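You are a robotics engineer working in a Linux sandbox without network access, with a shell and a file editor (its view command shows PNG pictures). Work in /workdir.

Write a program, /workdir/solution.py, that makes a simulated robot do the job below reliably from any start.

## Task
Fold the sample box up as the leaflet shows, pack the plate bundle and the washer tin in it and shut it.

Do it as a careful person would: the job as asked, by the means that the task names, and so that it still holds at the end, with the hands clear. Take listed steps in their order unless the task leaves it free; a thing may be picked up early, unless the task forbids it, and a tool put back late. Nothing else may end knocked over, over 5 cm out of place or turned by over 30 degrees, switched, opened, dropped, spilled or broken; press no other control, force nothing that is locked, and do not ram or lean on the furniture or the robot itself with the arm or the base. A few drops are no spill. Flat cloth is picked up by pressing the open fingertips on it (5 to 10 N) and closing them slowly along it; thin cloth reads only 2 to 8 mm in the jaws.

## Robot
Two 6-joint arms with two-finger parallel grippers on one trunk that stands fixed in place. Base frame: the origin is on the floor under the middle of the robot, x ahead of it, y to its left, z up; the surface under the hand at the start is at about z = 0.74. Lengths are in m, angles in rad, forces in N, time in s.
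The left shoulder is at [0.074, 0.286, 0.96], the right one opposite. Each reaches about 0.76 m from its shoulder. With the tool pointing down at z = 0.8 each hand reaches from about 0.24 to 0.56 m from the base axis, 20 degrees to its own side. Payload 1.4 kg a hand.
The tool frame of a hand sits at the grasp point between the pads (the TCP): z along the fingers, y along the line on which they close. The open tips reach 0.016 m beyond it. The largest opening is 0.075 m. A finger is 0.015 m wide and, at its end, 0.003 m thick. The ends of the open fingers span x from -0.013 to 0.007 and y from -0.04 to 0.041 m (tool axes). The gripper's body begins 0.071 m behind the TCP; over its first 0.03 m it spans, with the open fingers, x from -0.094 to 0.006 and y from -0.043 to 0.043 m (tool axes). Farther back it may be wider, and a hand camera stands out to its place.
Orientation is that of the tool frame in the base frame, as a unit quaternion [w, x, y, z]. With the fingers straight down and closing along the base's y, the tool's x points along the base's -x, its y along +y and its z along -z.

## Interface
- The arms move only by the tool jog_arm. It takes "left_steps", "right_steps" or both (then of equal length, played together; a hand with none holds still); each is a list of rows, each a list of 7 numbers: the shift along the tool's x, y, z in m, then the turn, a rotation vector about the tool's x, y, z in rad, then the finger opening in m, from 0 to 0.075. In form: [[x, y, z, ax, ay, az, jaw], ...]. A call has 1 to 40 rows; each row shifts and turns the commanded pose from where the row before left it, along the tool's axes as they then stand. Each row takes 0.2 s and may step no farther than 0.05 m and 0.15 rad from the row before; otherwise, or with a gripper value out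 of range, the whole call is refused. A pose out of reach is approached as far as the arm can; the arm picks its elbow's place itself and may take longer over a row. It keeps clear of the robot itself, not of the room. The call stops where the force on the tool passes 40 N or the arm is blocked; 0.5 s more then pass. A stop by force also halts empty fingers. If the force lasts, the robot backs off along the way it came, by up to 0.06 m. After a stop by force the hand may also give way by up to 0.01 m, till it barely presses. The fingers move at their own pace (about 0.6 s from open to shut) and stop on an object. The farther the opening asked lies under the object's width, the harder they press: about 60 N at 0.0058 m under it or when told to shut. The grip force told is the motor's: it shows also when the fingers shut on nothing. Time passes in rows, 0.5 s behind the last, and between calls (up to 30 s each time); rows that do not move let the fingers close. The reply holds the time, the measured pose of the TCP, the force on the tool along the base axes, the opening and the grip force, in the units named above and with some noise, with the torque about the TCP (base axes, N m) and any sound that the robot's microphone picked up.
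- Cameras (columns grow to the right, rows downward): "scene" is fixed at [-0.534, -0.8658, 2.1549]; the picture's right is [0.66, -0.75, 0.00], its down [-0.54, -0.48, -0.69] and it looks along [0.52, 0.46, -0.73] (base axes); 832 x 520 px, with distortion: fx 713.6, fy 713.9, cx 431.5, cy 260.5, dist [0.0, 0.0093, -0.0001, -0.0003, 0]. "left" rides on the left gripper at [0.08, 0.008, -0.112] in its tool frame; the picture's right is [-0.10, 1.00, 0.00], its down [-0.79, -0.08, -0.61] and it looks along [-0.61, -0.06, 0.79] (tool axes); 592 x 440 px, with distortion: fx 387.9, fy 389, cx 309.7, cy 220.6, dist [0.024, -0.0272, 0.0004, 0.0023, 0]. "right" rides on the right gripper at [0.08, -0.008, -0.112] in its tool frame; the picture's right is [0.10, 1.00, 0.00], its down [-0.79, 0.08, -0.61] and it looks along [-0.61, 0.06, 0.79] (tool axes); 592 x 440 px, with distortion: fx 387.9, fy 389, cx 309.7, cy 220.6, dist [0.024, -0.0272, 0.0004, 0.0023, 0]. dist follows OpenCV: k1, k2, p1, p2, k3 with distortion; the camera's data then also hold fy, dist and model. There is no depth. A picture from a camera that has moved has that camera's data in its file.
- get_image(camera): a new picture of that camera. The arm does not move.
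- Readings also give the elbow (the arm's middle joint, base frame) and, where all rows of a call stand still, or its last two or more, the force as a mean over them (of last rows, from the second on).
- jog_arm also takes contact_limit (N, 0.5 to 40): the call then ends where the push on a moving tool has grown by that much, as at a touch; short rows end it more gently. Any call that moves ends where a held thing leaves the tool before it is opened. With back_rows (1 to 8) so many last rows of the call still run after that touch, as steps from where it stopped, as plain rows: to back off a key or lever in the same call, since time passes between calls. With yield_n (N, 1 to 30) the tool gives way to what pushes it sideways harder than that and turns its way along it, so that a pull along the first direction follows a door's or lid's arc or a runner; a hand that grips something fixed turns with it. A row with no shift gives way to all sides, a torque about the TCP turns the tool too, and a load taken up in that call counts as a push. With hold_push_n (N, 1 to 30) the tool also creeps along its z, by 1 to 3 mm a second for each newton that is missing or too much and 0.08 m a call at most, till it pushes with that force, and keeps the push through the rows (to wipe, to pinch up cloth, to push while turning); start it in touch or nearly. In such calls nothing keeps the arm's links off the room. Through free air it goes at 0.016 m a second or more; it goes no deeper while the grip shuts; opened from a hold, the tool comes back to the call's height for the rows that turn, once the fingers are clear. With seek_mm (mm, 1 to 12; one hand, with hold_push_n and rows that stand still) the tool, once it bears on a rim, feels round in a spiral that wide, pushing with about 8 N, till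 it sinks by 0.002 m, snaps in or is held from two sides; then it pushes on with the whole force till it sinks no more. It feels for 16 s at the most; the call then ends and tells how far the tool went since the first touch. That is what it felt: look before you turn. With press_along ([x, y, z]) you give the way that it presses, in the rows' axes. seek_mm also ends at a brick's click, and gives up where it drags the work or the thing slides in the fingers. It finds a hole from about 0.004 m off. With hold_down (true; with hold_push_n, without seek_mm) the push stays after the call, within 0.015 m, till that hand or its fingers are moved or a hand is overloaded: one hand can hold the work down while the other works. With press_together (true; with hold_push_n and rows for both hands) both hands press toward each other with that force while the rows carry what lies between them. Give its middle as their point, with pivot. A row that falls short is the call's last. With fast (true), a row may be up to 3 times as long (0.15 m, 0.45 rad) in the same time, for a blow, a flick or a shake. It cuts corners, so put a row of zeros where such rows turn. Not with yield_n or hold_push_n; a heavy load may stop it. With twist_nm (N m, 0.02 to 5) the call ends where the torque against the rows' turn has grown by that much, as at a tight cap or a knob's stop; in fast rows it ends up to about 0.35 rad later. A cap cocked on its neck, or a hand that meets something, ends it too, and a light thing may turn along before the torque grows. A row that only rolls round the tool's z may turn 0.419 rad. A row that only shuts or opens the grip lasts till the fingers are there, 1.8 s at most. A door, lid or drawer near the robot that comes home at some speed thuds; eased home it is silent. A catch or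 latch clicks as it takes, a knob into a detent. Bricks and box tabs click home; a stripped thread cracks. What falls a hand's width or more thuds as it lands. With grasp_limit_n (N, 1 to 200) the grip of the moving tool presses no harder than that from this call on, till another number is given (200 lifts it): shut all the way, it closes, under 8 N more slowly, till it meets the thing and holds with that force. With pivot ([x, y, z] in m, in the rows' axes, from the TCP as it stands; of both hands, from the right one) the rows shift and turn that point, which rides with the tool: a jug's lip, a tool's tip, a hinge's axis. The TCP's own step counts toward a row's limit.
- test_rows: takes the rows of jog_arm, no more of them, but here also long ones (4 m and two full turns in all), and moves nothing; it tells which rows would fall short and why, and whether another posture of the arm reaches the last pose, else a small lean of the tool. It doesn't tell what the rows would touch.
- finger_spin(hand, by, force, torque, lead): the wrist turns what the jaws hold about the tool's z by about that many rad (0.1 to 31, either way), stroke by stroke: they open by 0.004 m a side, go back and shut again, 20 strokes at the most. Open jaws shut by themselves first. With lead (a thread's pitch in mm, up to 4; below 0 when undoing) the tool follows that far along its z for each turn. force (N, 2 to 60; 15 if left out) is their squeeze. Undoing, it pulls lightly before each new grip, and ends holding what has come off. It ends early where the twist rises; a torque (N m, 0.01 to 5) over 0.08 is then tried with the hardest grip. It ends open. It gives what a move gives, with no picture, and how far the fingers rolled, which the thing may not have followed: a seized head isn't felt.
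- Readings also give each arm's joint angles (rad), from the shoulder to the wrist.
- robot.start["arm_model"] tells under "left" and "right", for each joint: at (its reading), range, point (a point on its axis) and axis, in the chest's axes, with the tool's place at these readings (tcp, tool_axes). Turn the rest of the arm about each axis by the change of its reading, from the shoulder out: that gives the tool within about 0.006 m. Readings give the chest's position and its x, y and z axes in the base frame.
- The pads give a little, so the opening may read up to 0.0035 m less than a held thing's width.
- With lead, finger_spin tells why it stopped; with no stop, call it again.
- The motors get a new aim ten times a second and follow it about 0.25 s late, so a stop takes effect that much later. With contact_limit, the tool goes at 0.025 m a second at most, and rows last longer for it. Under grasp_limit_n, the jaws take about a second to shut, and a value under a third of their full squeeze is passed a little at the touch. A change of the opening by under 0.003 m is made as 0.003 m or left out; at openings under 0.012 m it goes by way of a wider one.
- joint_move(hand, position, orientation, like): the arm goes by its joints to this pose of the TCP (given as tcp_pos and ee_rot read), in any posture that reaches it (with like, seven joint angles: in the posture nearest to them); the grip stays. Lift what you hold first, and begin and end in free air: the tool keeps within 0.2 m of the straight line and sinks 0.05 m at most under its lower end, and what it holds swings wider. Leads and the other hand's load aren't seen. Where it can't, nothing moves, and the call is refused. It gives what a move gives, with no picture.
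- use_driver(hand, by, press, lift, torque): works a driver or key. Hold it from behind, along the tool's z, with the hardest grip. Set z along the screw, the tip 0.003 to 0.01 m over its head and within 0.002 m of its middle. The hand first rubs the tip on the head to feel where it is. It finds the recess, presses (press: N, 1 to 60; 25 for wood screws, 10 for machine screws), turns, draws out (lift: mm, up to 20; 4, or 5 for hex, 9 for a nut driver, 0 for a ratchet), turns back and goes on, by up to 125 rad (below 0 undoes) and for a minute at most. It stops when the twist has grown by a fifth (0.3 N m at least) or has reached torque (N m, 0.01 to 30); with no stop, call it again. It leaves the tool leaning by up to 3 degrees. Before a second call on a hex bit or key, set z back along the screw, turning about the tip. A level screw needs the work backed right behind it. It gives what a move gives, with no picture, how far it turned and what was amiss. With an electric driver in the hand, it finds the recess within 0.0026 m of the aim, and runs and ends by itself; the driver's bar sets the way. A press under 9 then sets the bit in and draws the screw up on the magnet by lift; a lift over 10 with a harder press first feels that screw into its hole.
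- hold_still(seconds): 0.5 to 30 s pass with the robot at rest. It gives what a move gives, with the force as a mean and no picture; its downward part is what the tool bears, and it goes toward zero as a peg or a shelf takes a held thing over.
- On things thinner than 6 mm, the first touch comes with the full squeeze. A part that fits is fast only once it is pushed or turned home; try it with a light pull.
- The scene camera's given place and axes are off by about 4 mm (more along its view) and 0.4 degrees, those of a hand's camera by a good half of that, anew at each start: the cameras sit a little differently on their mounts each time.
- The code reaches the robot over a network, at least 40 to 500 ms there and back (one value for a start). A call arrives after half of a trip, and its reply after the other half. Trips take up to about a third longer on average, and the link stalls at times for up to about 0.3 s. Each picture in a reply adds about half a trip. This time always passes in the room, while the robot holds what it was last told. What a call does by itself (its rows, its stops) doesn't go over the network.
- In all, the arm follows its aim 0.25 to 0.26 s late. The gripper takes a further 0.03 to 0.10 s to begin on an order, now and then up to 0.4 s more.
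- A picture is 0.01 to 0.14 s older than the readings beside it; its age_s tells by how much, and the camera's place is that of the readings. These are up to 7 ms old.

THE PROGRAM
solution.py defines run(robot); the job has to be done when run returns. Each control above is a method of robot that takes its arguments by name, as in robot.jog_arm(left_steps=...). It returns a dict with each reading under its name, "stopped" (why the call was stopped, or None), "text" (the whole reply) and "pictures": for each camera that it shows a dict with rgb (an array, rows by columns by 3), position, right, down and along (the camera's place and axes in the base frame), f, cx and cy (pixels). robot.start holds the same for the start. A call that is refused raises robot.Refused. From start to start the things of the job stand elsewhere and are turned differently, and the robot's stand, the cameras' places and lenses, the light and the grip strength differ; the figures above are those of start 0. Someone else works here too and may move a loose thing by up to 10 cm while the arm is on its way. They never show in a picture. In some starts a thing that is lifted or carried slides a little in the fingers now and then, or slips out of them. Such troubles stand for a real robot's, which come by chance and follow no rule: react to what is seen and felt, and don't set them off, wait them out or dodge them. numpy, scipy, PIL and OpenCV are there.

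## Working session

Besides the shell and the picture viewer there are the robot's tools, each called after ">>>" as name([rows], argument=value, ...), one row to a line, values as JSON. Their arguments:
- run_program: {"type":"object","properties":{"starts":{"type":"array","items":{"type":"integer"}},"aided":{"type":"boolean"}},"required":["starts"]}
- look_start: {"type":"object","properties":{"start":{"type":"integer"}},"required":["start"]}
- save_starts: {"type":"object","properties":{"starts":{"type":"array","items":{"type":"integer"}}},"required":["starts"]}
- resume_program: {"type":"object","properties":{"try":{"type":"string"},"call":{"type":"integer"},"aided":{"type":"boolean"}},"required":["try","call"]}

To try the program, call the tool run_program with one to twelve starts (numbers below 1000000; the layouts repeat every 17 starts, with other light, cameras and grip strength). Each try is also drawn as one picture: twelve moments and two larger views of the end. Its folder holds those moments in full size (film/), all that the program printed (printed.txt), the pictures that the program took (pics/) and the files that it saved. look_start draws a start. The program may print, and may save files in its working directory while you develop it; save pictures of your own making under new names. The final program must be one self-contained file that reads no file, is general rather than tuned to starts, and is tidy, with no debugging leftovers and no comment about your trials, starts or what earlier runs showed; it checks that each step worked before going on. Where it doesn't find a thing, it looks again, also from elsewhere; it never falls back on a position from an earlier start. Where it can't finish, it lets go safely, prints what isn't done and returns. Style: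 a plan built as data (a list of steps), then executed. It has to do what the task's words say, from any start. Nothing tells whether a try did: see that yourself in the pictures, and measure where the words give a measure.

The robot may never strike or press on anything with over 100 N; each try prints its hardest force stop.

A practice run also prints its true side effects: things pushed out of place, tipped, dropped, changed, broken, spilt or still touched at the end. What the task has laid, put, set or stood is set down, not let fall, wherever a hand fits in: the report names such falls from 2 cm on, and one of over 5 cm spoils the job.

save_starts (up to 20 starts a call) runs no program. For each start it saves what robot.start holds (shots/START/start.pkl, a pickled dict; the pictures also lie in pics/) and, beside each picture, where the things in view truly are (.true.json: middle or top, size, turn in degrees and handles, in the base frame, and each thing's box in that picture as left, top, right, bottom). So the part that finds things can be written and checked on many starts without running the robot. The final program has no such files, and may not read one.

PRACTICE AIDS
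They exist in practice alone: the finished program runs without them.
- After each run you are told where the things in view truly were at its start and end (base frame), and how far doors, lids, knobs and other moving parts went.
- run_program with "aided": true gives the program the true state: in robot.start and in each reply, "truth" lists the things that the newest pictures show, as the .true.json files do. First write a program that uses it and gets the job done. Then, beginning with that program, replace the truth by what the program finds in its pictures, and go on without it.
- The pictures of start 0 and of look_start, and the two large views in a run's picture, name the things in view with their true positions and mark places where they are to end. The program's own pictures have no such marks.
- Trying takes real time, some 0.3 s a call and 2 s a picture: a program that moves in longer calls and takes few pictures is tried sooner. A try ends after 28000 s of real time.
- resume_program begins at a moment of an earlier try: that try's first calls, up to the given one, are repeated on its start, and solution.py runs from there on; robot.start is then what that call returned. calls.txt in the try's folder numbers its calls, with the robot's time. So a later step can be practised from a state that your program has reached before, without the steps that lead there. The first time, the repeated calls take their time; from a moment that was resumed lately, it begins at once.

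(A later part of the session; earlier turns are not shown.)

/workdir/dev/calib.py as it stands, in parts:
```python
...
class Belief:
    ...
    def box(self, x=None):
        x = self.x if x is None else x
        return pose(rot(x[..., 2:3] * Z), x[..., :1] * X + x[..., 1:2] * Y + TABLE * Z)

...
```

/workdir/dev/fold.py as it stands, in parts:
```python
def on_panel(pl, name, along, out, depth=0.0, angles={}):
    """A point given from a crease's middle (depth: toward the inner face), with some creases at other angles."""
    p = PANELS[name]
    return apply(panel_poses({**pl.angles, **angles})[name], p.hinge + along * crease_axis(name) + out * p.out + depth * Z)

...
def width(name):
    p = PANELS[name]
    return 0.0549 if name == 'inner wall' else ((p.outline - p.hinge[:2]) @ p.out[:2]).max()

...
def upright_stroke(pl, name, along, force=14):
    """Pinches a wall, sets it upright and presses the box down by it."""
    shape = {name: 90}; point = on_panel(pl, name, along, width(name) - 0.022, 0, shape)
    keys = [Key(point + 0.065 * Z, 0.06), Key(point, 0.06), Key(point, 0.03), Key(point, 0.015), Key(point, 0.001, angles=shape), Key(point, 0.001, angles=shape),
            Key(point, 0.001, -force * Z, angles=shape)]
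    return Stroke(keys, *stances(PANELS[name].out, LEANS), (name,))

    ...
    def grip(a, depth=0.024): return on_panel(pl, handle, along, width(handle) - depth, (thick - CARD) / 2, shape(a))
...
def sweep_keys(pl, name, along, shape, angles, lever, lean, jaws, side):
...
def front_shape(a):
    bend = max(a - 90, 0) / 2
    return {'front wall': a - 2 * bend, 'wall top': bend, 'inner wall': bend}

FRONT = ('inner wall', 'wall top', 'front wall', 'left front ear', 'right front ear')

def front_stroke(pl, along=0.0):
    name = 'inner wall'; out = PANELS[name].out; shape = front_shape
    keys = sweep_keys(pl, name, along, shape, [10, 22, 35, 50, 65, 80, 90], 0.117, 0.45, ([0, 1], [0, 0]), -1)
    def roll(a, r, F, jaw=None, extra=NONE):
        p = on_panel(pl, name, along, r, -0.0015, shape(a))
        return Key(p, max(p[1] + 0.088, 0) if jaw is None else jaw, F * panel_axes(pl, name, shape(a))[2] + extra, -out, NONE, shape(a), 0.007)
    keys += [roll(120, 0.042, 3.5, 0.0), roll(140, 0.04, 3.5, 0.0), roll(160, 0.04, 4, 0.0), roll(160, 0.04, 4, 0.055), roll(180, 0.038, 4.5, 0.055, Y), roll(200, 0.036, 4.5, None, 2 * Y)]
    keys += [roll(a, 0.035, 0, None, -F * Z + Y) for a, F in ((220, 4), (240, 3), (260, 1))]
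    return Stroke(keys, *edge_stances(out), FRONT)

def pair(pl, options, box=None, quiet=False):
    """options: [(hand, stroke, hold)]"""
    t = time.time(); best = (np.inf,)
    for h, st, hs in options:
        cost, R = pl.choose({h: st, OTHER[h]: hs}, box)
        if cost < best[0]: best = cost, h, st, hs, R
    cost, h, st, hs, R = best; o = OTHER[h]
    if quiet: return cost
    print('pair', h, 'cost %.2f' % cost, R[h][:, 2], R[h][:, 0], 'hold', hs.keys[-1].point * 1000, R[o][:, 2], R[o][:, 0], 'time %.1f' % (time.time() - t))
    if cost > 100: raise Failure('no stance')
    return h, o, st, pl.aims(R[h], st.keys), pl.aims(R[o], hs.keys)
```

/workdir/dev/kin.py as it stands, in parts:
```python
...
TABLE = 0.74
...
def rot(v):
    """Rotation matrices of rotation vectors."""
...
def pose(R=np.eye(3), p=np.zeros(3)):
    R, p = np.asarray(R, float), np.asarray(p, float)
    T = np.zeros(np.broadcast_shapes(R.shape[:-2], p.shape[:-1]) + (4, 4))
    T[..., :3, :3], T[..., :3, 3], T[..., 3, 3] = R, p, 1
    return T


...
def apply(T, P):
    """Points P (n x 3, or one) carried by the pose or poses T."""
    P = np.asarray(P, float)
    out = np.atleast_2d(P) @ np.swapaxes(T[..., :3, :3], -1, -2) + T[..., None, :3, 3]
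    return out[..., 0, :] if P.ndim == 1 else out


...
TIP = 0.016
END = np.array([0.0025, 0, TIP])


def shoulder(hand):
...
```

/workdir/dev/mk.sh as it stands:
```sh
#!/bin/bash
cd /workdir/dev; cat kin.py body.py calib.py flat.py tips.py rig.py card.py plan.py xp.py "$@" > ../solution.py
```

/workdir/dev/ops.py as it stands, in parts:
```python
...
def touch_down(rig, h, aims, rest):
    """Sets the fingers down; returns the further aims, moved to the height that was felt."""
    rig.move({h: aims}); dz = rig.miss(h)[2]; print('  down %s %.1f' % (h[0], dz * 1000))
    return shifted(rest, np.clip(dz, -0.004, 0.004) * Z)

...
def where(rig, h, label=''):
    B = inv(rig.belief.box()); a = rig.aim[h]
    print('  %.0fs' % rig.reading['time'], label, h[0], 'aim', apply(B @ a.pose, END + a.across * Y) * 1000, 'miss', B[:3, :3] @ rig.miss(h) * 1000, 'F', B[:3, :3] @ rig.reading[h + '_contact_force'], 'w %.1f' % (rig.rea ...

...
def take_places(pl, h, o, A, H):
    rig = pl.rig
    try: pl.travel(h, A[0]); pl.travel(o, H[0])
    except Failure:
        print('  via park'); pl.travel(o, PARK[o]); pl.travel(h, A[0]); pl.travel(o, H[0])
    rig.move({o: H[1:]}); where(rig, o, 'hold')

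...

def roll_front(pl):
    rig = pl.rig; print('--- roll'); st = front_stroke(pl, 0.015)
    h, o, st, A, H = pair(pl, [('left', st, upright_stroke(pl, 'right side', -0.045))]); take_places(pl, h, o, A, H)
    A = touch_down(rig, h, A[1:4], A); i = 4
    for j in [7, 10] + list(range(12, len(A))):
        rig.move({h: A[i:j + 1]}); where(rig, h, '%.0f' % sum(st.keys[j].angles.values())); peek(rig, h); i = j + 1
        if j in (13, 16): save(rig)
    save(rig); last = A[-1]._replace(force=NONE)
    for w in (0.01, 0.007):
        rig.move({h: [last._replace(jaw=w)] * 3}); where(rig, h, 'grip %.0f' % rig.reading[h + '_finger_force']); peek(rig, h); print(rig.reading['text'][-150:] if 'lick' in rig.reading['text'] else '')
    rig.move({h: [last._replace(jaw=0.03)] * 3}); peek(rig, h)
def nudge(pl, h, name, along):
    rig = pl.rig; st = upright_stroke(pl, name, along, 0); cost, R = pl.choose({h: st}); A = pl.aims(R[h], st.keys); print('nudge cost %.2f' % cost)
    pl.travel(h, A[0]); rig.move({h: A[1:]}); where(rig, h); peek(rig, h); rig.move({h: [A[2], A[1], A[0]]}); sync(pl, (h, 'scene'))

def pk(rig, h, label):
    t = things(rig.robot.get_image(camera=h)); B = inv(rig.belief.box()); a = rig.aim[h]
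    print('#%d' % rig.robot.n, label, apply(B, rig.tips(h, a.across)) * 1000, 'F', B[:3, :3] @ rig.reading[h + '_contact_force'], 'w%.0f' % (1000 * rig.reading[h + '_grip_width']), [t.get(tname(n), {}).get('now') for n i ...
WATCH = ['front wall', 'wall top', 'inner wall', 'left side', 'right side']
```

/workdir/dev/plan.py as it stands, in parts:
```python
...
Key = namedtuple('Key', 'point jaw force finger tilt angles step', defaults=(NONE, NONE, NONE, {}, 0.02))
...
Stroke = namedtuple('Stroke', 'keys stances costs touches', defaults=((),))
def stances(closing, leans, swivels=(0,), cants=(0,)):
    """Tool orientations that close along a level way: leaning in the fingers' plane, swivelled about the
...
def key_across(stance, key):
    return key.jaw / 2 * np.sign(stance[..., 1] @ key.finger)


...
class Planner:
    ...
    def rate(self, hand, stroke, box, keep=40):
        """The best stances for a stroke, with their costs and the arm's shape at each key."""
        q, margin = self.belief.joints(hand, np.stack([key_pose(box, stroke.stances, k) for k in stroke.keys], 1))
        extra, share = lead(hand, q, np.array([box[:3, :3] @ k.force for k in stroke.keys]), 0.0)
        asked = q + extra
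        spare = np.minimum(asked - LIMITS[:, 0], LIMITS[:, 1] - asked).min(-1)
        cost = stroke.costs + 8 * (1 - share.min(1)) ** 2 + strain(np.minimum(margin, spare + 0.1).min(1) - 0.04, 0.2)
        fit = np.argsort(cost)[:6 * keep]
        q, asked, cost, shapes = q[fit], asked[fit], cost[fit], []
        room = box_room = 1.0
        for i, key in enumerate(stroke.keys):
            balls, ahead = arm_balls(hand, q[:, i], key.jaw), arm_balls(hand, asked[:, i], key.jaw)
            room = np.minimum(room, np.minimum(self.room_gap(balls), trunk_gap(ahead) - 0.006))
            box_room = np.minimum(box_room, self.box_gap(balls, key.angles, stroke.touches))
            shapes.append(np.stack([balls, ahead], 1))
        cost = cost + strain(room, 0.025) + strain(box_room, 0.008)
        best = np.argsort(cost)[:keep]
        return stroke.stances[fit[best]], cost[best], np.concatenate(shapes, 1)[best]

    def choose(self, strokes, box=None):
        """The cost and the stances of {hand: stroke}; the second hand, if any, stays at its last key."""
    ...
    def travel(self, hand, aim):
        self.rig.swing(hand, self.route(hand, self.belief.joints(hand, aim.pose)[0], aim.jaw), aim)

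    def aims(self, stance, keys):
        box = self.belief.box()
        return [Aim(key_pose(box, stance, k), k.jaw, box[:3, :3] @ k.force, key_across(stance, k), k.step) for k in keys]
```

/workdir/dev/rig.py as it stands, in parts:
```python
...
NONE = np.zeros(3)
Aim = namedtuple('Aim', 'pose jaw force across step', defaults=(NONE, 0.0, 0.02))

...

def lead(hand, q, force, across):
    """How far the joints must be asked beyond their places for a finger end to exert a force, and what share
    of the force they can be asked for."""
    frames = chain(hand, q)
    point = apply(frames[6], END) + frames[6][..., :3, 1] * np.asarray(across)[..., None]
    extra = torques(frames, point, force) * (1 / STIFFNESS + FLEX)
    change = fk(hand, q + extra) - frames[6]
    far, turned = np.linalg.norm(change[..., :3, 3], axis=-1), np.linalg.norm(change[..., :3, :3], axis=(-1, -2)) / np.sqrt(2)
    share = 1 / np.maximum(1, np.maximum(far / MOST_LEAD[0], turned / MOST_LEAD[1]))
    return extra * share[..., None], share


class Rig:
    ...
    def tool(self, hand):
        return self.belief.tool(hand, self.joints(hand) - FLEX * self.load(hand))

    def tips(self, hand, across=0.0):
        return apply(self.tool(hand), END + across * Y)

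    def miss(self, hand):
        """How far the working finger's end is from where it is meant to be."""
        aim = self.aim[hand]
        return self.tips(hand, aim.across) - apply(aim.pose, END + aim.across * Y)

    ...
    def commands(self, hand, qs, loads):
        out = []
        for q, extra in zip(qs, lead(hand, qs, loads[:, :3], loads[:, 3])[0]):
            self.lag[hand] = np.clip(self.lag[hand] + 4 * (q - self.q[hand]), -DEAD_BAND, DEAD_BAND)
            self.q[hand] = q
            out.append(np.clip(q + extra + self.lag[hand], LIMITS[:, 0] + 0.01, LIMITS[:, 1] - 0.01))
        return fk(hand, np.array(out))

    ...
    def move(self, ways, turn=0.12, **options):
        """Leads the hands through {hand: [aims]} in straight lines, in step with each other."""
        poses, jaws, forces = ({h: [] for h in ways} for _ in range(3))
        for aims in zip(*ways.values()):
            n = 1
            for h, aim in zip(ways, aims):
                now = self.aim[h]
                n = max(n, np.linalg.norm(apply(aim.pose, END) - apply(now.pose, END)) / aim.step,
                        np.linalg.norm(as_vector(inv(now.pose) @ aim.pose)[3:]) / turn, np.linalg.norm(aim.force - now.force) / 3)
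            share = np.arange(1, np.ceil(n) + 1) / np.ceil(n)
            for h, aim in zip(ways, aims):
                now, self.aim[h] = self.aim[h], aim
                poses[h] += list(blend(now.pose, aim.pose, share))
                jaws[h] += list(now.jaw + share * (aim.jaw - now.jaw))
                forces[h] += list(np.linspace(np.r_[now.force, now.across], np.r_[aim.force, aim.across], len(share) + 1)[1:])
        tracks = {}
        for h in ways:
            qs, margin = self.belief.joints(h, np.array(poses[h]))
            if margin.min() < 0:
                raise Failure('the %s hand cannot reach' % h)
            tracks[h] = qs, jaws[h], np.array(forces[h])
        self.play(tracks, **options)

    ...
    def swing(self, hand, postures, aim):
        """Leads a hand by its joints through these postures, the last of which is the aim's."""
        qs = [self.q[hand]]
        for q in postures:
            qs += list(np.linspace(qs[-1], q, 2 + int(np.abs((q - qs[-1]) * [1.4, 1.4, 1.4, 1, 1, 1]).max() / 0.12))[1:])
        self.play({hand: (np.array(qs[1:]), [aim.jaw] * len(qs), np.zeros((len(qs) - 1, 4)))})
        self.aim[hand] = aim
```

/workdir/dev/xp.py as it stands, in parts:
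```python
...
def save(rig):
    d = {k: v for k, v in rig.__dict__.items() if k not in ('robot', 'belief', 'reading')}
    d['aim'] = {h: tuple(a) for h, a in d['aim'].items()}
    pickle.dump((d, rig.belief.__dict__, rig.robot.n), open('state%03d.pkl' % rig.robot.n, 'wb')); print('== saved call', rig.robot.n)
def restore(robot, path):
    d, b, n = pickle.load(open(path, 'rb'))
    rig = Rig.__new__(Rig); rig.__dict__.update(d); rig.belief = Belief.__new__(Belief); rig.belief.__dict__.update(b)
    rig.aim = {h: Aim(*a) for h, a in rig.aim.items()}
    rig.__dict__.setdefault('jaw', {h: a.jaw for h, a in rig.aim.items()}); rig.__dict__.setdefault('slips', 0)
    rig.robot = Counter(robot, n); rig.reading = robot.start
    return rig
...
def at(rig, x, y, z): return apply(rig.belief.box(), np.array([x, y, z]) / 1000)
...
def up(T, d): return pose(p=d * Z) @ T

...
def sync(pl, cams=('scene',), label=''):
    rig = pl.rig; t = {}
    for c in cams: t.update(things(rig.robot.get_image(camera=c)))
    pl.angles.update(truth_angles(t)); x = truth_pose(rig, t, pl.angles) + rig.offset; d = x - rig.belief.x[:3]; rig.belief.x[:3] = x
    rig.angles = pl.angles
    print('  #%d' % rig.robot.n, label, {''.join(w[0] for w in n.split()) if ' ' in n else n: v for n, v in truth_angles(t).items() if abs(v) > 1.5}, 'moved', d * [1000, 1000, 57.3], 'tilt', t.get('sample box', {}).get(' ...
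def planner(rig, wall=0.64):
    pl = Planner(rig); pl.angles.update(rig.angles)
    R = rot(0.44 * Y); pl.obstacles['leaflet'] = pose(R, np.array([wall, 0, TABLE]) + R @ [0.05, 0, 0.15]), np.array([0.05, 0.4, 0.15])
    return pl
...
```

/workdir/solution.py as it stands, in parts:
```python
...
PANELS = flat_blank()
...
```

```bash
cd /workdir/dev; cat > e30.py <<'E'
def run(robot):
    rig = restore(robot, '/workdir/runs/041_start11/state171.pkl'); pl = planner(rig, 0.66); h = 'left'; o = 'right'; B = rig.belief.box()
    R0 = B[:3, :3].T @ rig.aim[h].pose[:3, :3]; R = R0 @ rot(0.42 * Y)
    def go(R, x, y, z, F, jaw, label='', finger=NONE):
        rig.move({h: pl.aims(R, [Key(np.array([x, y, z]), jaw, np.array(F, float), finger, step=0.006)])})
        if label: pk(rig, h, label)
    a = rig.aim[o]._replace(force=NONE); rig.move({o: [a]}); rig.grip(o, 0.04); a = a._replace(jaw=0.04); rig.move({o: [a._replace(pose=up(a.pose, 0.06))]}); sync(pl, (h,))
    st = upright_stroke(pl, 'left side', 0.045, 10); cost, Ro = pl.choose({o: st}); print('cost', cost); A = pl.aims(Ro[o], st.keys)
    pl.travel(o, A[0]); rig.move({o: A[1:]}); pk(rig, h, 'held'); save(rig)
    for a, r, F, jaw in ((160, 0.04, (0, 1.4, -3.8), 0.055), (180, 0.04, (0, 0, -5), 0.055), (200, 0.04, (0, -1, -6), None), (220, 0.038, (0, -1, -4), None), (240, 0.038, (0, -1, -3), None), (255, 0.038, (0, -1, -1), None)):
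        p = on_panel(pl, 'inner wall', 0.015, r, -0.0015, front_shape(a)); go(R0, -0.015, p[1], p[2], F, jaw or p[1] + 0.087, str(a), Y)
    save(rig)
    rig.grip(h, 0.0, 8, grasp_limit_n=10); pk(rig, h, 'light'); rig.grip(h, 0.0, 8, grasp_limit_n=25); pk(rig, h, 'firm'); save(rig)
    rig.grip(h, 0.02, 5); pk(rig, h, 'open'); rig.grip(h, 0.04, 5); pk(rig, h, 'open'); save(rig)
E
./mk.sh fold.py ops.py e30.py
```

```text
(no output)
```

>>> resume_program(try="041_start11", call=171, aided=true)

```text
start 11: the program ran to its end; ended at 515 s after 31 calls; force stops 0; side effects: sample box roll is still touched; sample box left side is still touched; sample box left front ear is still touched; picture: runs/052_start11/film.png
truly, at the start (base frame, m): sample box middle [0.434, 0.087, 0.741], turned -180.0 degrees; plate bundle middle [0.375, -0.301, 0.748], turned -54.0 degrees; sample box inside top [0.434, 0.085, 0.743], turned -180.0 degrees; washer tin middle [0.567, -0.323, 0.748], turned -119.0 degrees; folded work shirt middle [0.49, 0.546, 0.769], turned -89.0 degrees; sample box inner wall middle [0.434, 0.257, 0.741], turned to -0.0 degrees (shut 90.0, open 0.0); sample box right front ear middle [0.32, 0.194, 0.741], turned to -0.0 degrees (shut 90.0, open 0.0); folded work shirt middle [0.507, 0.551, 0.749], turned -91.0 degrees; sample box wall top middle [0.434, 0.227, 0.741], turned to -0.0 degrees (shut 90.0, open 0.0); sample box front wall middle [0.434, 0.196, 0.741], turned to -0.0 degrees (shut 90.0, open 0.0); top tool cabinet drawer middle [-0.1, -0.717, 0.872], slid to 0.0 (shut 0.0, open 0.375); sample box lid flap middle [0.435, -0.226, 0.741], turned to 0.0 degrees (shut 90.0, open 0.0); sample box right side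 middle [0.32, 0.087, 0.741], turned to -0.0 degrees (shut 90.0, open 0.0); sample box left front ear middle [0.548, 0.195, 0.741], turned to -0.0 degrees (shut 90.0, open 0.0); second tool cabinet drawer middle [-0.1, -0.717, 0.779], slid to 0.0 (shut 0.0, open 0.375); sample box right lid wing middle [0.331, -0.13, 0.741], turned to 0.0 degrees (shut 90.0, open 0.0)
truly, at the end (base frame, m): sample box middle [0.399, 0.089, 0.741], turned -177.0 degrees; plate bundle middle [0.375, -0.301, 0.748], turned -54.0 degrees; sample box inside top [0.399, 0.087, 0.743], turned -177.0 degrees; washer tin middle [0.567, -0.323, 0.748], turned -119.0 degrees; sample box wall top middle [0.394, 0.194, 0.795], turned to 21.3 degrees (shut 90.0, open 0.0); sample box front wall middle [0.394, 0.182, 0.767], turned to 65.1 degrees (shut 90.0, open 0.0); sample box inner wall middle [0.394, 0.193, 0.825], turned to 5.7 degrees (shut 90.0, open 0.0); sample box left back ear middle [0.46, 0.011, 0.769], turned to 85.8 degrees (shut 90.0, open 0.0); sample box left front ear middle [0.453, 0.163, 0.769], turned to 103.3 degrees (shut 90.0, open 0.0); sample box left side middle [0.485, 0.093, 0.769], turned to 90.2 degrees (shut 90.0, open 0.0); sample box right front ear middle [0.333, 0.167, 0.773], turned to 85.2 degrees (shut 90.0, open 0.0); sample box back wall middle [0.404, -0.02, 0.742], turned to 0.1 degrees (shut 90.0, open 0.0); sample box right side middle [0.308, 0.085, 0.769], turned to 80.9 degrees (shut 90.0, open 0.0); sample box right back ear middle [0.341, 0.005, 0.773], turned to 85.0 degrees (shut 90.0, open 0.0); sample box left lid wing middle [0.512, -0.122, 0.742], turned to 1.0 degrees (shut 90.0, open 0.0); sample box lid middle [0.409, -0.124, 0.742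], turned to -0.1 degrees (shut 90.0, open 0.0)
truly, parts that move: sample box inner wall turns from 90 (shut) to 0 (open) degrees: -0 at the start, -1.5 to 20.3 on the way, 5.7 at the end; sample box right front ear turns from 90 (shut) to 0 (open) degrees: -0 at the start, -0 to 90.2 on the way, 85.2 at the end; sample box wall top turns from 90 (shut) to 0 (open) degrees: -0 at the start, -0 to 46.3 on the way, 21.3 at the end; sample box front wall turns from 90 (shut) to 0 (open) degrees: -0 at the start, -0 to 90.5 on the way, 65.1 at the end; top tool cabinet drawer slides from 0 (shut) to 375 (open) mm: 0 at the start, 0 to 0 on the way, 0 at the end; sample box lid flap turns from 90 (shut) to 0 (open) degrees: 0 at the start, 0 to 0 on the way, 0 at the end; sample box right side turns from 90 (shut) to 0 (open) degrees: -0 at the start, -0 to 89.5 on the way, 80.9 at the end; sample box left front ear turns from 90 (shut) to 0 (open) degrees: -0 at the start, -0 to 103.3 on the way, 103.3 at the end
  #175  {'fw': 90.5, 'wt': 45.3, 'iw': 20.3, 'rs': 89.4, 'rfe': 90.2, 'rbe': 85.1, 'ls': 80.2, 'lfe': 96.8, 'lbe': 85.8} moved [ 4.1  0.7 -0.2] tilt 0
cost 1.2592395103152725
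#178 held [-11.9 -38.7  78.6] F [ 0.2 -2.   2.4] w0 [90.5, 46.3, 19.6, 89.9, 88.7] grip 45
== saved call 178
#180 160 [-13.3 -40.8  70.4] F [-0.6  0.8  0.3] w55 [71.4, 30.5, 9.9, 89.9, 81.6] grip 1
#182 180 [-10.6 -51.5  53. ] F [-0.3 -1.5  2.3] w55 [63.8, 28.9, 9.0, 89.9, 81.6] grip 0
#184 200 [ -8.3 -62.8  34.1] F [ 1.5 -2.8  1.8] w49 [61.1, 27.8, 8.8, 89.9, 81.6] grip 0
#186 220 [ -8.2 -67.1  30.6] F [-2.5 -1.4  4.2] w42 [63.8, 28.5, 8.7, 89.9, 81.6] grip 2
#188 240 [ -7.9 -80.2  30. ] F [ 0.8 -2.5  7.5] w32 [60.9, 26.9, 6.3, 90.2, 81.6] grip 3
  !! #189 stopped in row 2 (left hand): the held thing left the tool; the comman
#194 255 [ -7.3 -90.8  30.2] F [ 3.1 -3.9  6.3] w24 [59.4, 26.3, 7.8, 89.7, 81.3] grip 2
== saved call 194
#196 light [ -7.3 -95.6  29.5] F [-0.5 -3.7  7.4] w17 [57.8, 28.8, 6.5, 89.7, 81.3] grip 8
#198 firm [ -7.4 -79.4  38. ] F [ 3.5  0.  12.8] w6 [79.9, 11.3, -1.5, 89.7, 80.9] grip 22
== saved call 198
#200 open [ -8.5 -78.2  36.2] F [ 0.9 -1.4  6.8] w20 [73.4, 21.3, 5.7, 90.0, 80.9] grip 0
#202 open [ -9.2 -75.9  35.1] F [ 0.1 -0.5  9. ] w40 [65.1, 21.3, 5.7, 90.2, 80.9] grip 0
== saved call 202
```

```bash
cd /workdir/dev; python3 - <<'E'
s=open('rig.py').read()
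s=s.replace("Aim = namedtuple('Aim', 'pose jaw force across step', defaults=(NONE, 0.0, 0.02))","Aim = namedtuple('Aim', 'pose jaw force at step', defaults=(NONE, END, 0.02))")
s=s.replace("def lead(hand, q, force, across):","def lead(hand, q, force, at):").replace("for a finger end to exert a force","for a point of the tool to exert a force")
s=s.replace("    point = apply(frames[6], END) + frames[6][..., :3, 1] * np.asarray(across)[..., None]\n","    point = frames[6][..., :3, 3] + (frames[6][..., :3, :3] @ at[..., None])[..., 0]\n")
s=s.replace('''    def tips(self, hand, across=0.0):
        return apply(self.tool(hand), END + across * Y)
''','''    def tips(self, hand, at=END):
        return apply(self.tool(hand), at)
''')
s=s.replace("return self.tips(hand, aim.across) - apply(aim.pose, END + aim.across * Y)","return self.tips(hand, aim.at) - apply(aim.pose, aim.at)")
s=s.replace("loads[:, :3], loads[:, 3])","loads[:, :3], loads[:, 3:])").replace("np.r_[now.force, now.across], np.r_[aim.force, aim.across]","np.r_[now.force, now.at], np.r_[aim.force, aim.at]").replace("np.zeros((len(qs) - 1, 4))","np.zeros((len(qs) - 1, 6))")
open('rig.py','w').write(s)
s=open('plan.py').read()
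s=s.replace("for k in stroke.keys]), 0.0)","for k in stroke.keys]), END)").replace("box[:3, :3] @ k.force, key_across(stance, k), k.step)","box[:3, :3] @ k.force, END + key_across(stance, k) * Y, k.step)")
open('plan.py','w').write(s)
s=open('kin.py').read(); s=s.replace("END = np.array([0.0025, 0, TIP])\n","END = np.array([0.0025, 0, TIP])\nHEEL = np.array([-0.094, 0, -0.071])\n"); open('kin.py','w').write(s)
s=open('xp.py').read()
s=s.replace("rig.aim = {h: Aim(*a) for h, a in rig.aim.items()}","rig.aim = {h: Aim(*a) for h, a in rig.aim.items()}; rig.aim = {h: a if np.size(a.at) == 3 else a._replace(at=END + a.at * Y) for h, a in rig.aim.items()}")
open('xp.py','w').write(s)
s=open('ops.py').read()
s=s.replace("END + a.across * Y","a.at").replace("rig.tips(h, a.across)","rig.tips(h, a.at)")
old=s[s.index('def roll_front'):s.index('def nudge')]
new='''def unpinch(rig, o):
    a = rig.aim[o]._replace(force=NONE); rig.move({o: [a]}); rig.grip(o, 0.04); a = a._replace(jaw=0.04); rig.move({o: [a._replace(pose=up(a.pose, 0.065))]})

def roll_front(pl, h='left'):
    rig = pl.rig; print('--- roll')
    h, o, st, A, H = pair(pl, [(h, front_stroke(pl, way), upright_stroke(pl, 'left side', 0.045, 10)) for way in (1, -1)]); take_places(pl, h, o, A, H)
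    A = touch_down(rig, h, A[1:4], A); rig.move({h: A[4:11]}); pk(rig, h, 'up'); rig.move({h: A[11:14]}); pk(rig, h, 'over'); save(rig)
    unpinch(rig, o); sync(pl, (h,))
    side = upright_stroke(pl, 'right side', -0.045, 12); cost, R = pl.choose({o: side}); print('cost', cost); H = pl.aims(R[o], side.keys)
    pl.travel(o, H[0]); rig.move({o: H[1:]}); pk(rig, h, 'held'); save(rig)
    for a in A[14:]: rig.move({h: [a]}); pk(rig, h, '')
    save(rig); rig.grip(h, 0.0, 8, grasp_limit_n=12); pk(rig, h, 'light')
    a = A[-1]; T = pose(p=rig.tips(h) - apply(a.pose, END)) @ a.pose; T = up(T, TABLE + 0.058 - apply(T, HEEL)[2])
    for F in (3, 10, 17, 24): rig.move({h: [Aim(T, 0.0, -F * Z, HEEL, 0.005)]}); pk(rig, h, 'press')
    save(rig); rig.move({h: [Aim(T, 0.0, NONE, HEEL)]}); rig.grip(h, 0.03, 5); pk(rig, h, 'open'); save(rig)
'''
open('ops.py','w').write(s.replace(old,new))
s=open('fold.py').read()
old=s[s.index('def front_stroke'):s.index('def pair')]
new='''def front_stroke(pl, way):
    name = 'inner wall'; out = PANELS[name].out; shape = front_shape; along = -0.042 * way
    keys = sweep_keys(pl, name, along, shape, [10, 22, 35, 50, 65, 80, 90], 0.117, 0.45, ([25, 80], [0, 0.055]), -1)
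    def roll(a, F, jaw=None):
        p = on_panel(pl, name, along, 0.037, -0.0015, shape(a)); p[2] = max(p[2], 0.03)
        return Key(p, jaw or p[1] + 0.088, np.array(F, float), -out, NONE, shape(a), 0.007)
    keys += [roll(120, (0, 3, -1.7), 0.055), roll(140, (0, 2.4, -3), 0.055), roll(160, (0, 1.5, -4.2), 0.055), roll(180, (0, 0, -5.5), 0.055)]
    keys += [roll(200, (0, -1, -5.5)), roll(220, (0, -1, -4)), roll(240, (0, -1, -2)), roll(255, (0, 0, 0))]
    found, costs = stances(out, (-0.42, 0.42), (-0.08, 0, 0.08))
    used = (found[:, 2, 0] > 0) & (found[:, 0, 0] * way > 0)
    return Stroke(keys, found[used], costs[used], FRONT)

'''
s=s.replace(old,new).replace("return 0.0549 if name","return 0.057 if name"); open('fold.py','w').write(s)
E
cat > e30.py <<'E'
def run(robot):
    rig = restore(robot, '/workdir/runs/040_start11/state152.pkl'); pl = planner(rig, 0.66)
    roll_front(pl)
E
./mk.sh fold.py ops.py e30.py; grep -n across ../solution.py
```

```text
416:def tips_at(R, point, across=0.0):
417:    """The tool pose that puts the finger ends (or the point that far across them) there."""
418:    return pose(R, point - R @ END - R[..., 1] * np.asarray(across)[..., None])
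644:def key_across(stance, key):
650:    return box @ tips_at(R, key.point + np.maximum(0.008 * R[..., 2:, 0], -0.002 * R[..., 2:, 0]) * Z, key_across(stance, key))
755:        return [Aim(key_pose(box, stance, k), k.jaw, box[:3, :3] @ k.force, END + key_across(stance, k) * Y, k.step) for k in keys]
```

>>> resume_program(try="040_start11", call=152, aided=true)

```text
start 11: the program ran to its end; ended at 492 s after 42 calls; force stops 0; side effects: sample box inner is still touched; sample box right side is still touched; picture: runs/053_start11/film.png
truly, at the start (base frame, m): sample box middle [0.434, 0.087, 0.741], turned -180.0 degrees; plate bundle middle [0.375, -0.301, 0.748], turned -54.0 degrees; sample box inside top [0.434, 0.085, 0.743], turned -180.0 degrees; washer tin middle [0.567, -0.323, 0.748], turned -119.0 degrees; folded work shirt middle [0.49, 0.546, 0.769], turned -89.0 degrees; sample box inner wall middle [0.434, 0.257, 0.741], turned to -0.0 degrees (shut 90.0, open 0.0); sample box right front ear middle [0.32, 0.194, 0.741], turned to -0.0 degrees (shut 90.0, open 0.0); folded work shirt middle [0.507, 0.551, 0.749], turned -91.0 degrees; sample box wall top middle [0.434, 0.227, 0.741], turned to -0.0 degrees (shut 90.0, open 0.0); sample box front wall middle [0.434, 0.196, 0.741], turned to -0.0 degrees (shut 90.0, open 0.0); top tool cabinet drawer middle [-0.1, -0.717, 0.872], slid to 0.0 (shut 0.0, open 0.375); sample box lid flap middle [0.435, -0.226, 0.741], turned to 0.0 degrees (shut 90.0, open 0.0); sample box right side middle [0.32, 0.087, 0.741], turned to -0.0 degrees (shut 90.0, open 0.0); sample box left front ear middle [0.548, 0.195, 0.741], turned to -0.0 degrees (shut 90.0, open 0.0);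 second tool cabinet drawer middle [-0.1, -0.717, 0.779], slid to 0.0 (shut 0.0, open 0.375); sample box right lid wing middle [0.331, -0.13, 0.741], turned to 0.0 degrees (shut 90.0, open 0.0)
truly, at the end (base frame, m): sample box middle [0.394, 0.088, 0.741], turned -176.0 degrees; plate bundle middle [0.375, -0.301, 0.748], turned -54.0 degrees; sample box inside top [0.394, 0.086, 0.743], turned -176.0 degrees; washer tin middle [0.567, -0.323, 0.748], turned -119.0 degrees; sample box right front ear middle [0.331, 0.162, 0.769], turned to 89.5 degrees (shut 90.0, open 0.0); sample box wall top middle [0.388, 0.167, 0.796], turned to 95.0 degrees (shut 90.0, open 0.0); sample box inner wall middle [0.389, 0.151, 0.772], turned to 56.6 degrees (shut 90.0, open 0.0); sample box front wall middle [0.388, 0.17, 0.769], turned to 88.7 degrees (shut 90.0, open 0.0); sample box right back ear middle [0.342, 0.004, 0.769], turned to 85.1 degrees (shut 90.0, open 0.0); sample box right side middle [0.307, 0.082, 0.769], turned to 89.9 degrees (shut 90.0, open 0.0); sample box back wall middle [0.401, -0.021, 0.742], turned to 0.1 degrees (shut 90.0, open 0.0); sample box left side middle [0.48, 0.094, 0.769], turned to 89.8 degrees (shut 90.0, open 0.0); sample box left back ear middle [0.456, 0.012, 0.769], turned to 85.8 degrees (shut 90.0, open 0.0); sample box right lid wing middle [0.306, -0.135, 0.742], turned to 1.1 degrees (shut 90.0, open 0.0); sample box lid middle [0.409, -0.125, 0.742], turned to -0.1 degrees (shut 90.0, open 0.0); sample box left lid wing middle [0.512, -0.121, 0.742], turned to 1.0 degrees (shut 90.0, open 0.0)
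truly, parts that move: sample box inner wall turns from 90 (shut) to 0 (open) degrees: -0 at the start, -0 to 64.5 on the way, 56.6 at the end; sample box right front ear turns from 90 (shut) to 0 (open) degrees: -0 at the start, -0 to 102.9 on the way, 89.5 at the end; sample box wall top turns from 90 (shut) to 0 (open) degrees: -0 at the start, -0 to 97 on the way, 95 at the end; sample box front wall turns from 90 (shut) to 0 (open) degrees: -0 at the start, -0 to 90.5 on the way, 88.7 at the end; top tool cabinet drawer slides from 0 (shut) to 375 (open) mm: 0 at the start, 0 to 0 on the way, 0 at the end; sample box lid flap turns from 90 (shut) to 0 (open) degrees: 0 at the start, 0 to 0 on the way, 0 at the end; sample box right side turns from 90 (shut) to 0 (open) degrees: -0 at the start, -0 to 90.1 on the way, 89.9 at the end; sample box left front ear turns from 90 (shut) to 0 (open) degrees: -0 at the start, -0 to 90.6 on the way, 89.5 at the end
--- roll
pair left cost 0.95 [ 0.4  0.  -0.9] [0.9 0.1 0.4] hold [-86.5  45.   34.8] [ 0.  -0.5 -0.9] [ 0.   0.9 -0.5] time 0.2
  432s hold r aim [-86.5  45.   35.8] miss [ 0.3 -1.5 -0.7] F [2.5 1.  9.6] w 2.0 lag 61mm 9deg
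  down l 0.9
#158 up [ 41.8 -81.5 113.1] F [ 0.7 -0.6 -0.2] w55 [85.6, 7.6, 6.8, 89.9, 75.9] grip 0
#160 over [ 41.4 -37.9  80.5] F [ 0.9 -0.3  3.8] w55 [90.5, 52.6, 15.1, 89.9, 79.2] grip 0
== saved call 160
  #164  {'fw': 90.5, 'wt': 53.1, 'iw': 15.0, 'rs': 79.3, 'rfe': 102.8, 'rbe': 85.1, 'ls': 89.5, 'lfe': 90.6, 'lbe': 85.9} moved [-0.2 -0.3  0.5] tilt 0
cost 0.09242938426937902
#167 held [ 40.3 -38.3  79.5] F [ 0.9 -0.9  3.2] w55 [90.5, 54.5, 14.5, 87.6, 90.1] grip 0
== saved call 167
#169  [ 39.7 -36.3  60.7] F [0.9 0.8 2.3] w55 [89.9, 77.4, 14.5, 88.7, 90.0] grip 1
#171  [ 39.5 -42.2  46.6] F [-0.8  0.8  2.6] w47 [87.7, 96.8, 16.6, 90.0, 90.0] grip 0
#173  [ 39.5 -45.6  42.7] F [-0.8  2.6  4.5] w42 [88.0, 97.0, 24.0, 90.1, 90.0] grip 1
  !! #174 stopped in row 2 (left hand): the held thing left the tool; the comman
#179  [ 41.3 -54.7  40.9] F [-0.   0.9  5.2] w31 [88.3, 96.8, 36.1, 90.1, 90.0] grip 3
#181  [ 42.  -61.1  39.8] F [-0.3  1.1  1.7] w25 [88.9, 97.0, 46.4, 90.1, 90.0] grip 4
== saved call 181
#183 light [ 42.5 -64.8  39.3] F [ 0.6 -0.6  2.4] w17 [88.9, 96.4, 63.9, 90.0, 89.9] grip 11
#185 press [-79.7 -84.1  77. ] F [-2.  -0.1 10.8] w16 [88.9, 96.4, 63.9, 90.0, 89.9] grip 10
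#187 press [-79.3 -85.   74.4] F [-6.4 -1.  17.1] w17 [88.9, 96.4, 63.9, 90.0, 89.9] grip 12
#189 press [-77.4 -87.   70.4] F [-8.2  0.2 22.8] w17 [88.9, 96.4, 63.9, 90.0, 89.9] grip 15
#191 press [-74.4 -87.5  61.2] F [-9.7 -0.1 24.5] w19 [88.9, 96.2, 64.3, 90.0, 90.0] grip 13
== saved call 191
#194 open [-73.9 -83.2  64.6] F [0.4 1.9 1.9] w30 [88.7, 95.0, 56.7, 89.8, 89.9] grip 1
== saved call 194
```

```bash
cd /workdir/dev; cat > e30.py <<'E'
def run(robot):
    rig = restore(robot, '/workdir/runs/053_start11/state167.pkl'); pl = planner(rig, 0.66); h = 'left'; o = 'right'; B = rig.belief.box()
    R = B[:3, :3].T @ rig.aim[h].pose[:3, :3]
    def go(y, z, F, jaw, label='x'):
        rig.move({h: pl.aims(R, [Key(np.array([0.042, y, z]), jaw, np.array(F, float), Y, step=0.006)])})
        if label: pk(rig, h, label)
    go(-0.039, 0.058, (0, 0, -5.5), 0.055); go(-0.041, 0.042, (0, -1, -6), 0.05); go(-0.044, 0.025, (0, -2, -6), 0.044); save(rig)
    go(-0.057, 0.024, (0, -1, -4), 0.03); save(rig)
    go(-0.063, 0.024, (0, 0, -2), 0.03)
    for n in (12, 25, 45): rig.grip(h, 0.0, 8, grasp_limit_n=n); pk(rig, h, 'grip')
    save(rig); rig.grip(h, 0.03, 5); pk(rig, h, 'open'); save(rig)
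E
./mk.sh fold.py ops.py e30.py
```

```text
(no output)
```

>>> resume_program(try="053_start11", call=167, aided=true)

```text
start 11: the program ran to its end; ended at 483 s after 18 calls; force stops 0; side effects: sample box right side is still touched; picture: runs/054_start11/film.png
truly, at the start (base frame, m): sample box middle [0.434, 0.087, 0.741], turned -180.0 degrees; plate bundle middle [0.375, -0.301, 0.748], turned -54.0 degrees; sample box inside top [0.434, 0.085, 0.743], turned -180.0 degrees; washer tin middle [0.567, -0.323, 0.748], turned -119.0 degrees; folded work shirt middle [0.49, 0.546, 0.769], turned -89.0 degrees; sample box inner wall middle [0.434, 0.257, 0.741], turned to -0.0 degrees (shut 90.0, open 0.0); sample box right front ear middle [0.32, 0.194, 0.741], turned to -0.0 degrees (shut 90.0, open 0.0); folded work shirt middle [0.507, 0.551, 0.749], turned -91.0 degrees; sample box wall top middle [0.434, 0.227, 0.741], turned to -0.0 degrees (shut 90.0, open 0.0); sample box front wall middle [0.434, 0.196, 0.741], turned to -0.0 degrees (shut 90.0, open 0.0); top tool cabinet drawer middle [-0.1, -0.717, 0.872], slid to 0.0 (shut 0.0, open 0.375); sample box lid flap middle [0.435, -0.226, 0.741], turned to 0.0 degrees (shut 90.0, open 0.0); sample box right side middle [0.32, 0.087, 0.741], turned to -0.0 degrees (shut 90.0, open 0.0); sample box left front ear middle [0.548, 0.195, 0.741], turned to -0.0 degrees (shut 90.0, open 0.0); second tool cabinet drawer middle [-0.1, -0.717, 0.779], slid to 0.0 (shut 0.0, open 0.375); sample box right lid wing middle [0.331, -0.13, 0.741], turned to 0.0 degrees (shut 90.0, open 0.0)
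truly, at the end (base frame, m): sample box middle [0.395, 0.088, 0.741], turned -176.0 degrees; plate bundle middle [0.375, -0.301, 0.748], turned -54.0 degrees; sample box inside top [0.395, 0.086, 0.743], turned -176.0 degrees; washer tin middle [0.567, -0.323, 0.748], turned -119.0 degrees; sample box right front ear middle [0.333, 0.162, 0.769], turned to 89.6 degrees (shut 90.0, open 0.0); sample box inner wall middle [0.39, 0.162, 0.771], turned to 101.4 degrees (shut 90.0, open 0.0); sample box front wall middle [0.389, 0.169, 0.769], turned to 89.6 degrees (shut 90.0, open 0.0); sample box wall top middle [0.39, 0.166, 0.797], turned to 77.7 degrees (shut 90.0, open 0.0); sample box right back ear middle [0.343, 0.003, 0.769], turned to 85.1 degrees (shut 90.0, open 0.0); sample box right side middle [0.308, 0.082, 0.769], turned to 89.9 degrees (shut 90.0, open 0.0); sample box left front ear middle [0.447, 0.17, 0.77], turned to 89.6 degrees (shut 90.0, open 0.0); sample box back wall middle [0.402, -0.022, 0.741], turned to 0.1 degrees (shut 90.0, open 0.0); sample box left side middle [0.482, 0.093, 0.769], turned to 88.6 degrees (shut 90.0, open 0.0); sample box left back ear middle [0.458, 0.011, 0.77], turned to 85.8 degrees (shut 90.0, open 0.0); sample box right lid wing middle [0.306, -0.135, 0.742], turned to 1.1 degrees (shut 90.0, open 0.0); sample box lid middle [0.409, -0.125, 0.742], turned to -0.1 degrees (shut 90.0, open 0.0)
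truly, parts that move: sample box inner wall turns from 90 (shut) to 0 (open) degrees: -0 at the start, -0 to 108.4 on the way, 101.4 at the end; sample box right front ear turns from 90 (shut) to 0 (open) degrees: -0 at the start, -0 to 102.9 on the way, 89.6 at the end; sample box wall top turns from 90 (shut) to 0 (open) degrees: -0 at the start, -0 to 97.4 on the way, 77.7 at the end; sample box front wall turns from 90 (shut) to 0 (open) degrees: -0 at the start, -0 to 90.5 on the way, 89.6 at the end; top tool cabinet drawer slides from 0 (shut) to 375 (open) mm: 0 at the start, 0 to 0 on the way, 0 at the end; sample box lid flap turns from 90 (shut) to 0 (open) degrees: 0 at the start, 0 to 0 on the way, 0 at the end; sample box right side turns from 90 (shut) to 0 (open) degrees: -0 at the start, -0 to 90.1 on the way, 89.9 at the end; sample box left front ear turns from 90 (shut) to 0 (open) degrees: -0 at the start, -0 to 90.6 on the way, 89.6 at the end
#169 x [ 40.1 -36.6  54. ] F [-0.8  0.7  2.2] w55 [90.2, 85.8, 14.3, 89.0, 90.0] grip 0
#171 x [ 39.8 -43.   39.3] F [0.7 1.2 3.5] w50 [89.2, 97.4, 25.9, 90.0, 90.0] grip 1
#173 x [ 40.4 -47.5  20.9] F [ 1.5 -0.4  5. ] w44 [89.3, 96.3, 48.6, 90.0, 90.0] grip 0
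== saved call 173
#175 x [ 40.4 -55.3  21.6] F [0.7 2.3 2.2] w30 [89.2, 96.2, 55.6, 90.0, 90.0] grip 2
== saved call 175
#177 x [ 39.8 -55.3  22.5] F [-0.5  2.4 -0.1] w30 [89.0, 96.3, 55.5, 90.0, 90.0] grip 1
#179 grip [ 40.3 -58.8  22.3] F [ 0.2  0.5 -0.4] w23 [88.9, 96.0, 64.4, 90.0, 90.0] grip 9
#181 grip [ 40.6 -59.4  22.7] F [-0.3 -0.3  0.3] w21 [88.9, 89.4, 73.8, 89.1, 89.9] grip 20
#183 grip [ 41.5 -64.7  24. ] F [2.6 0.9 1. ] w9 [89.9, 71.8, 108.4, 88.4, 90.0] grip 43
== saved call 183
#185 open [ 39.  -63.5  23.7] F [0.  0.4 0.2] w30 [89.6, 77.5, 101.5, 88.6, 89.9] grip 0
== saved call 185
```

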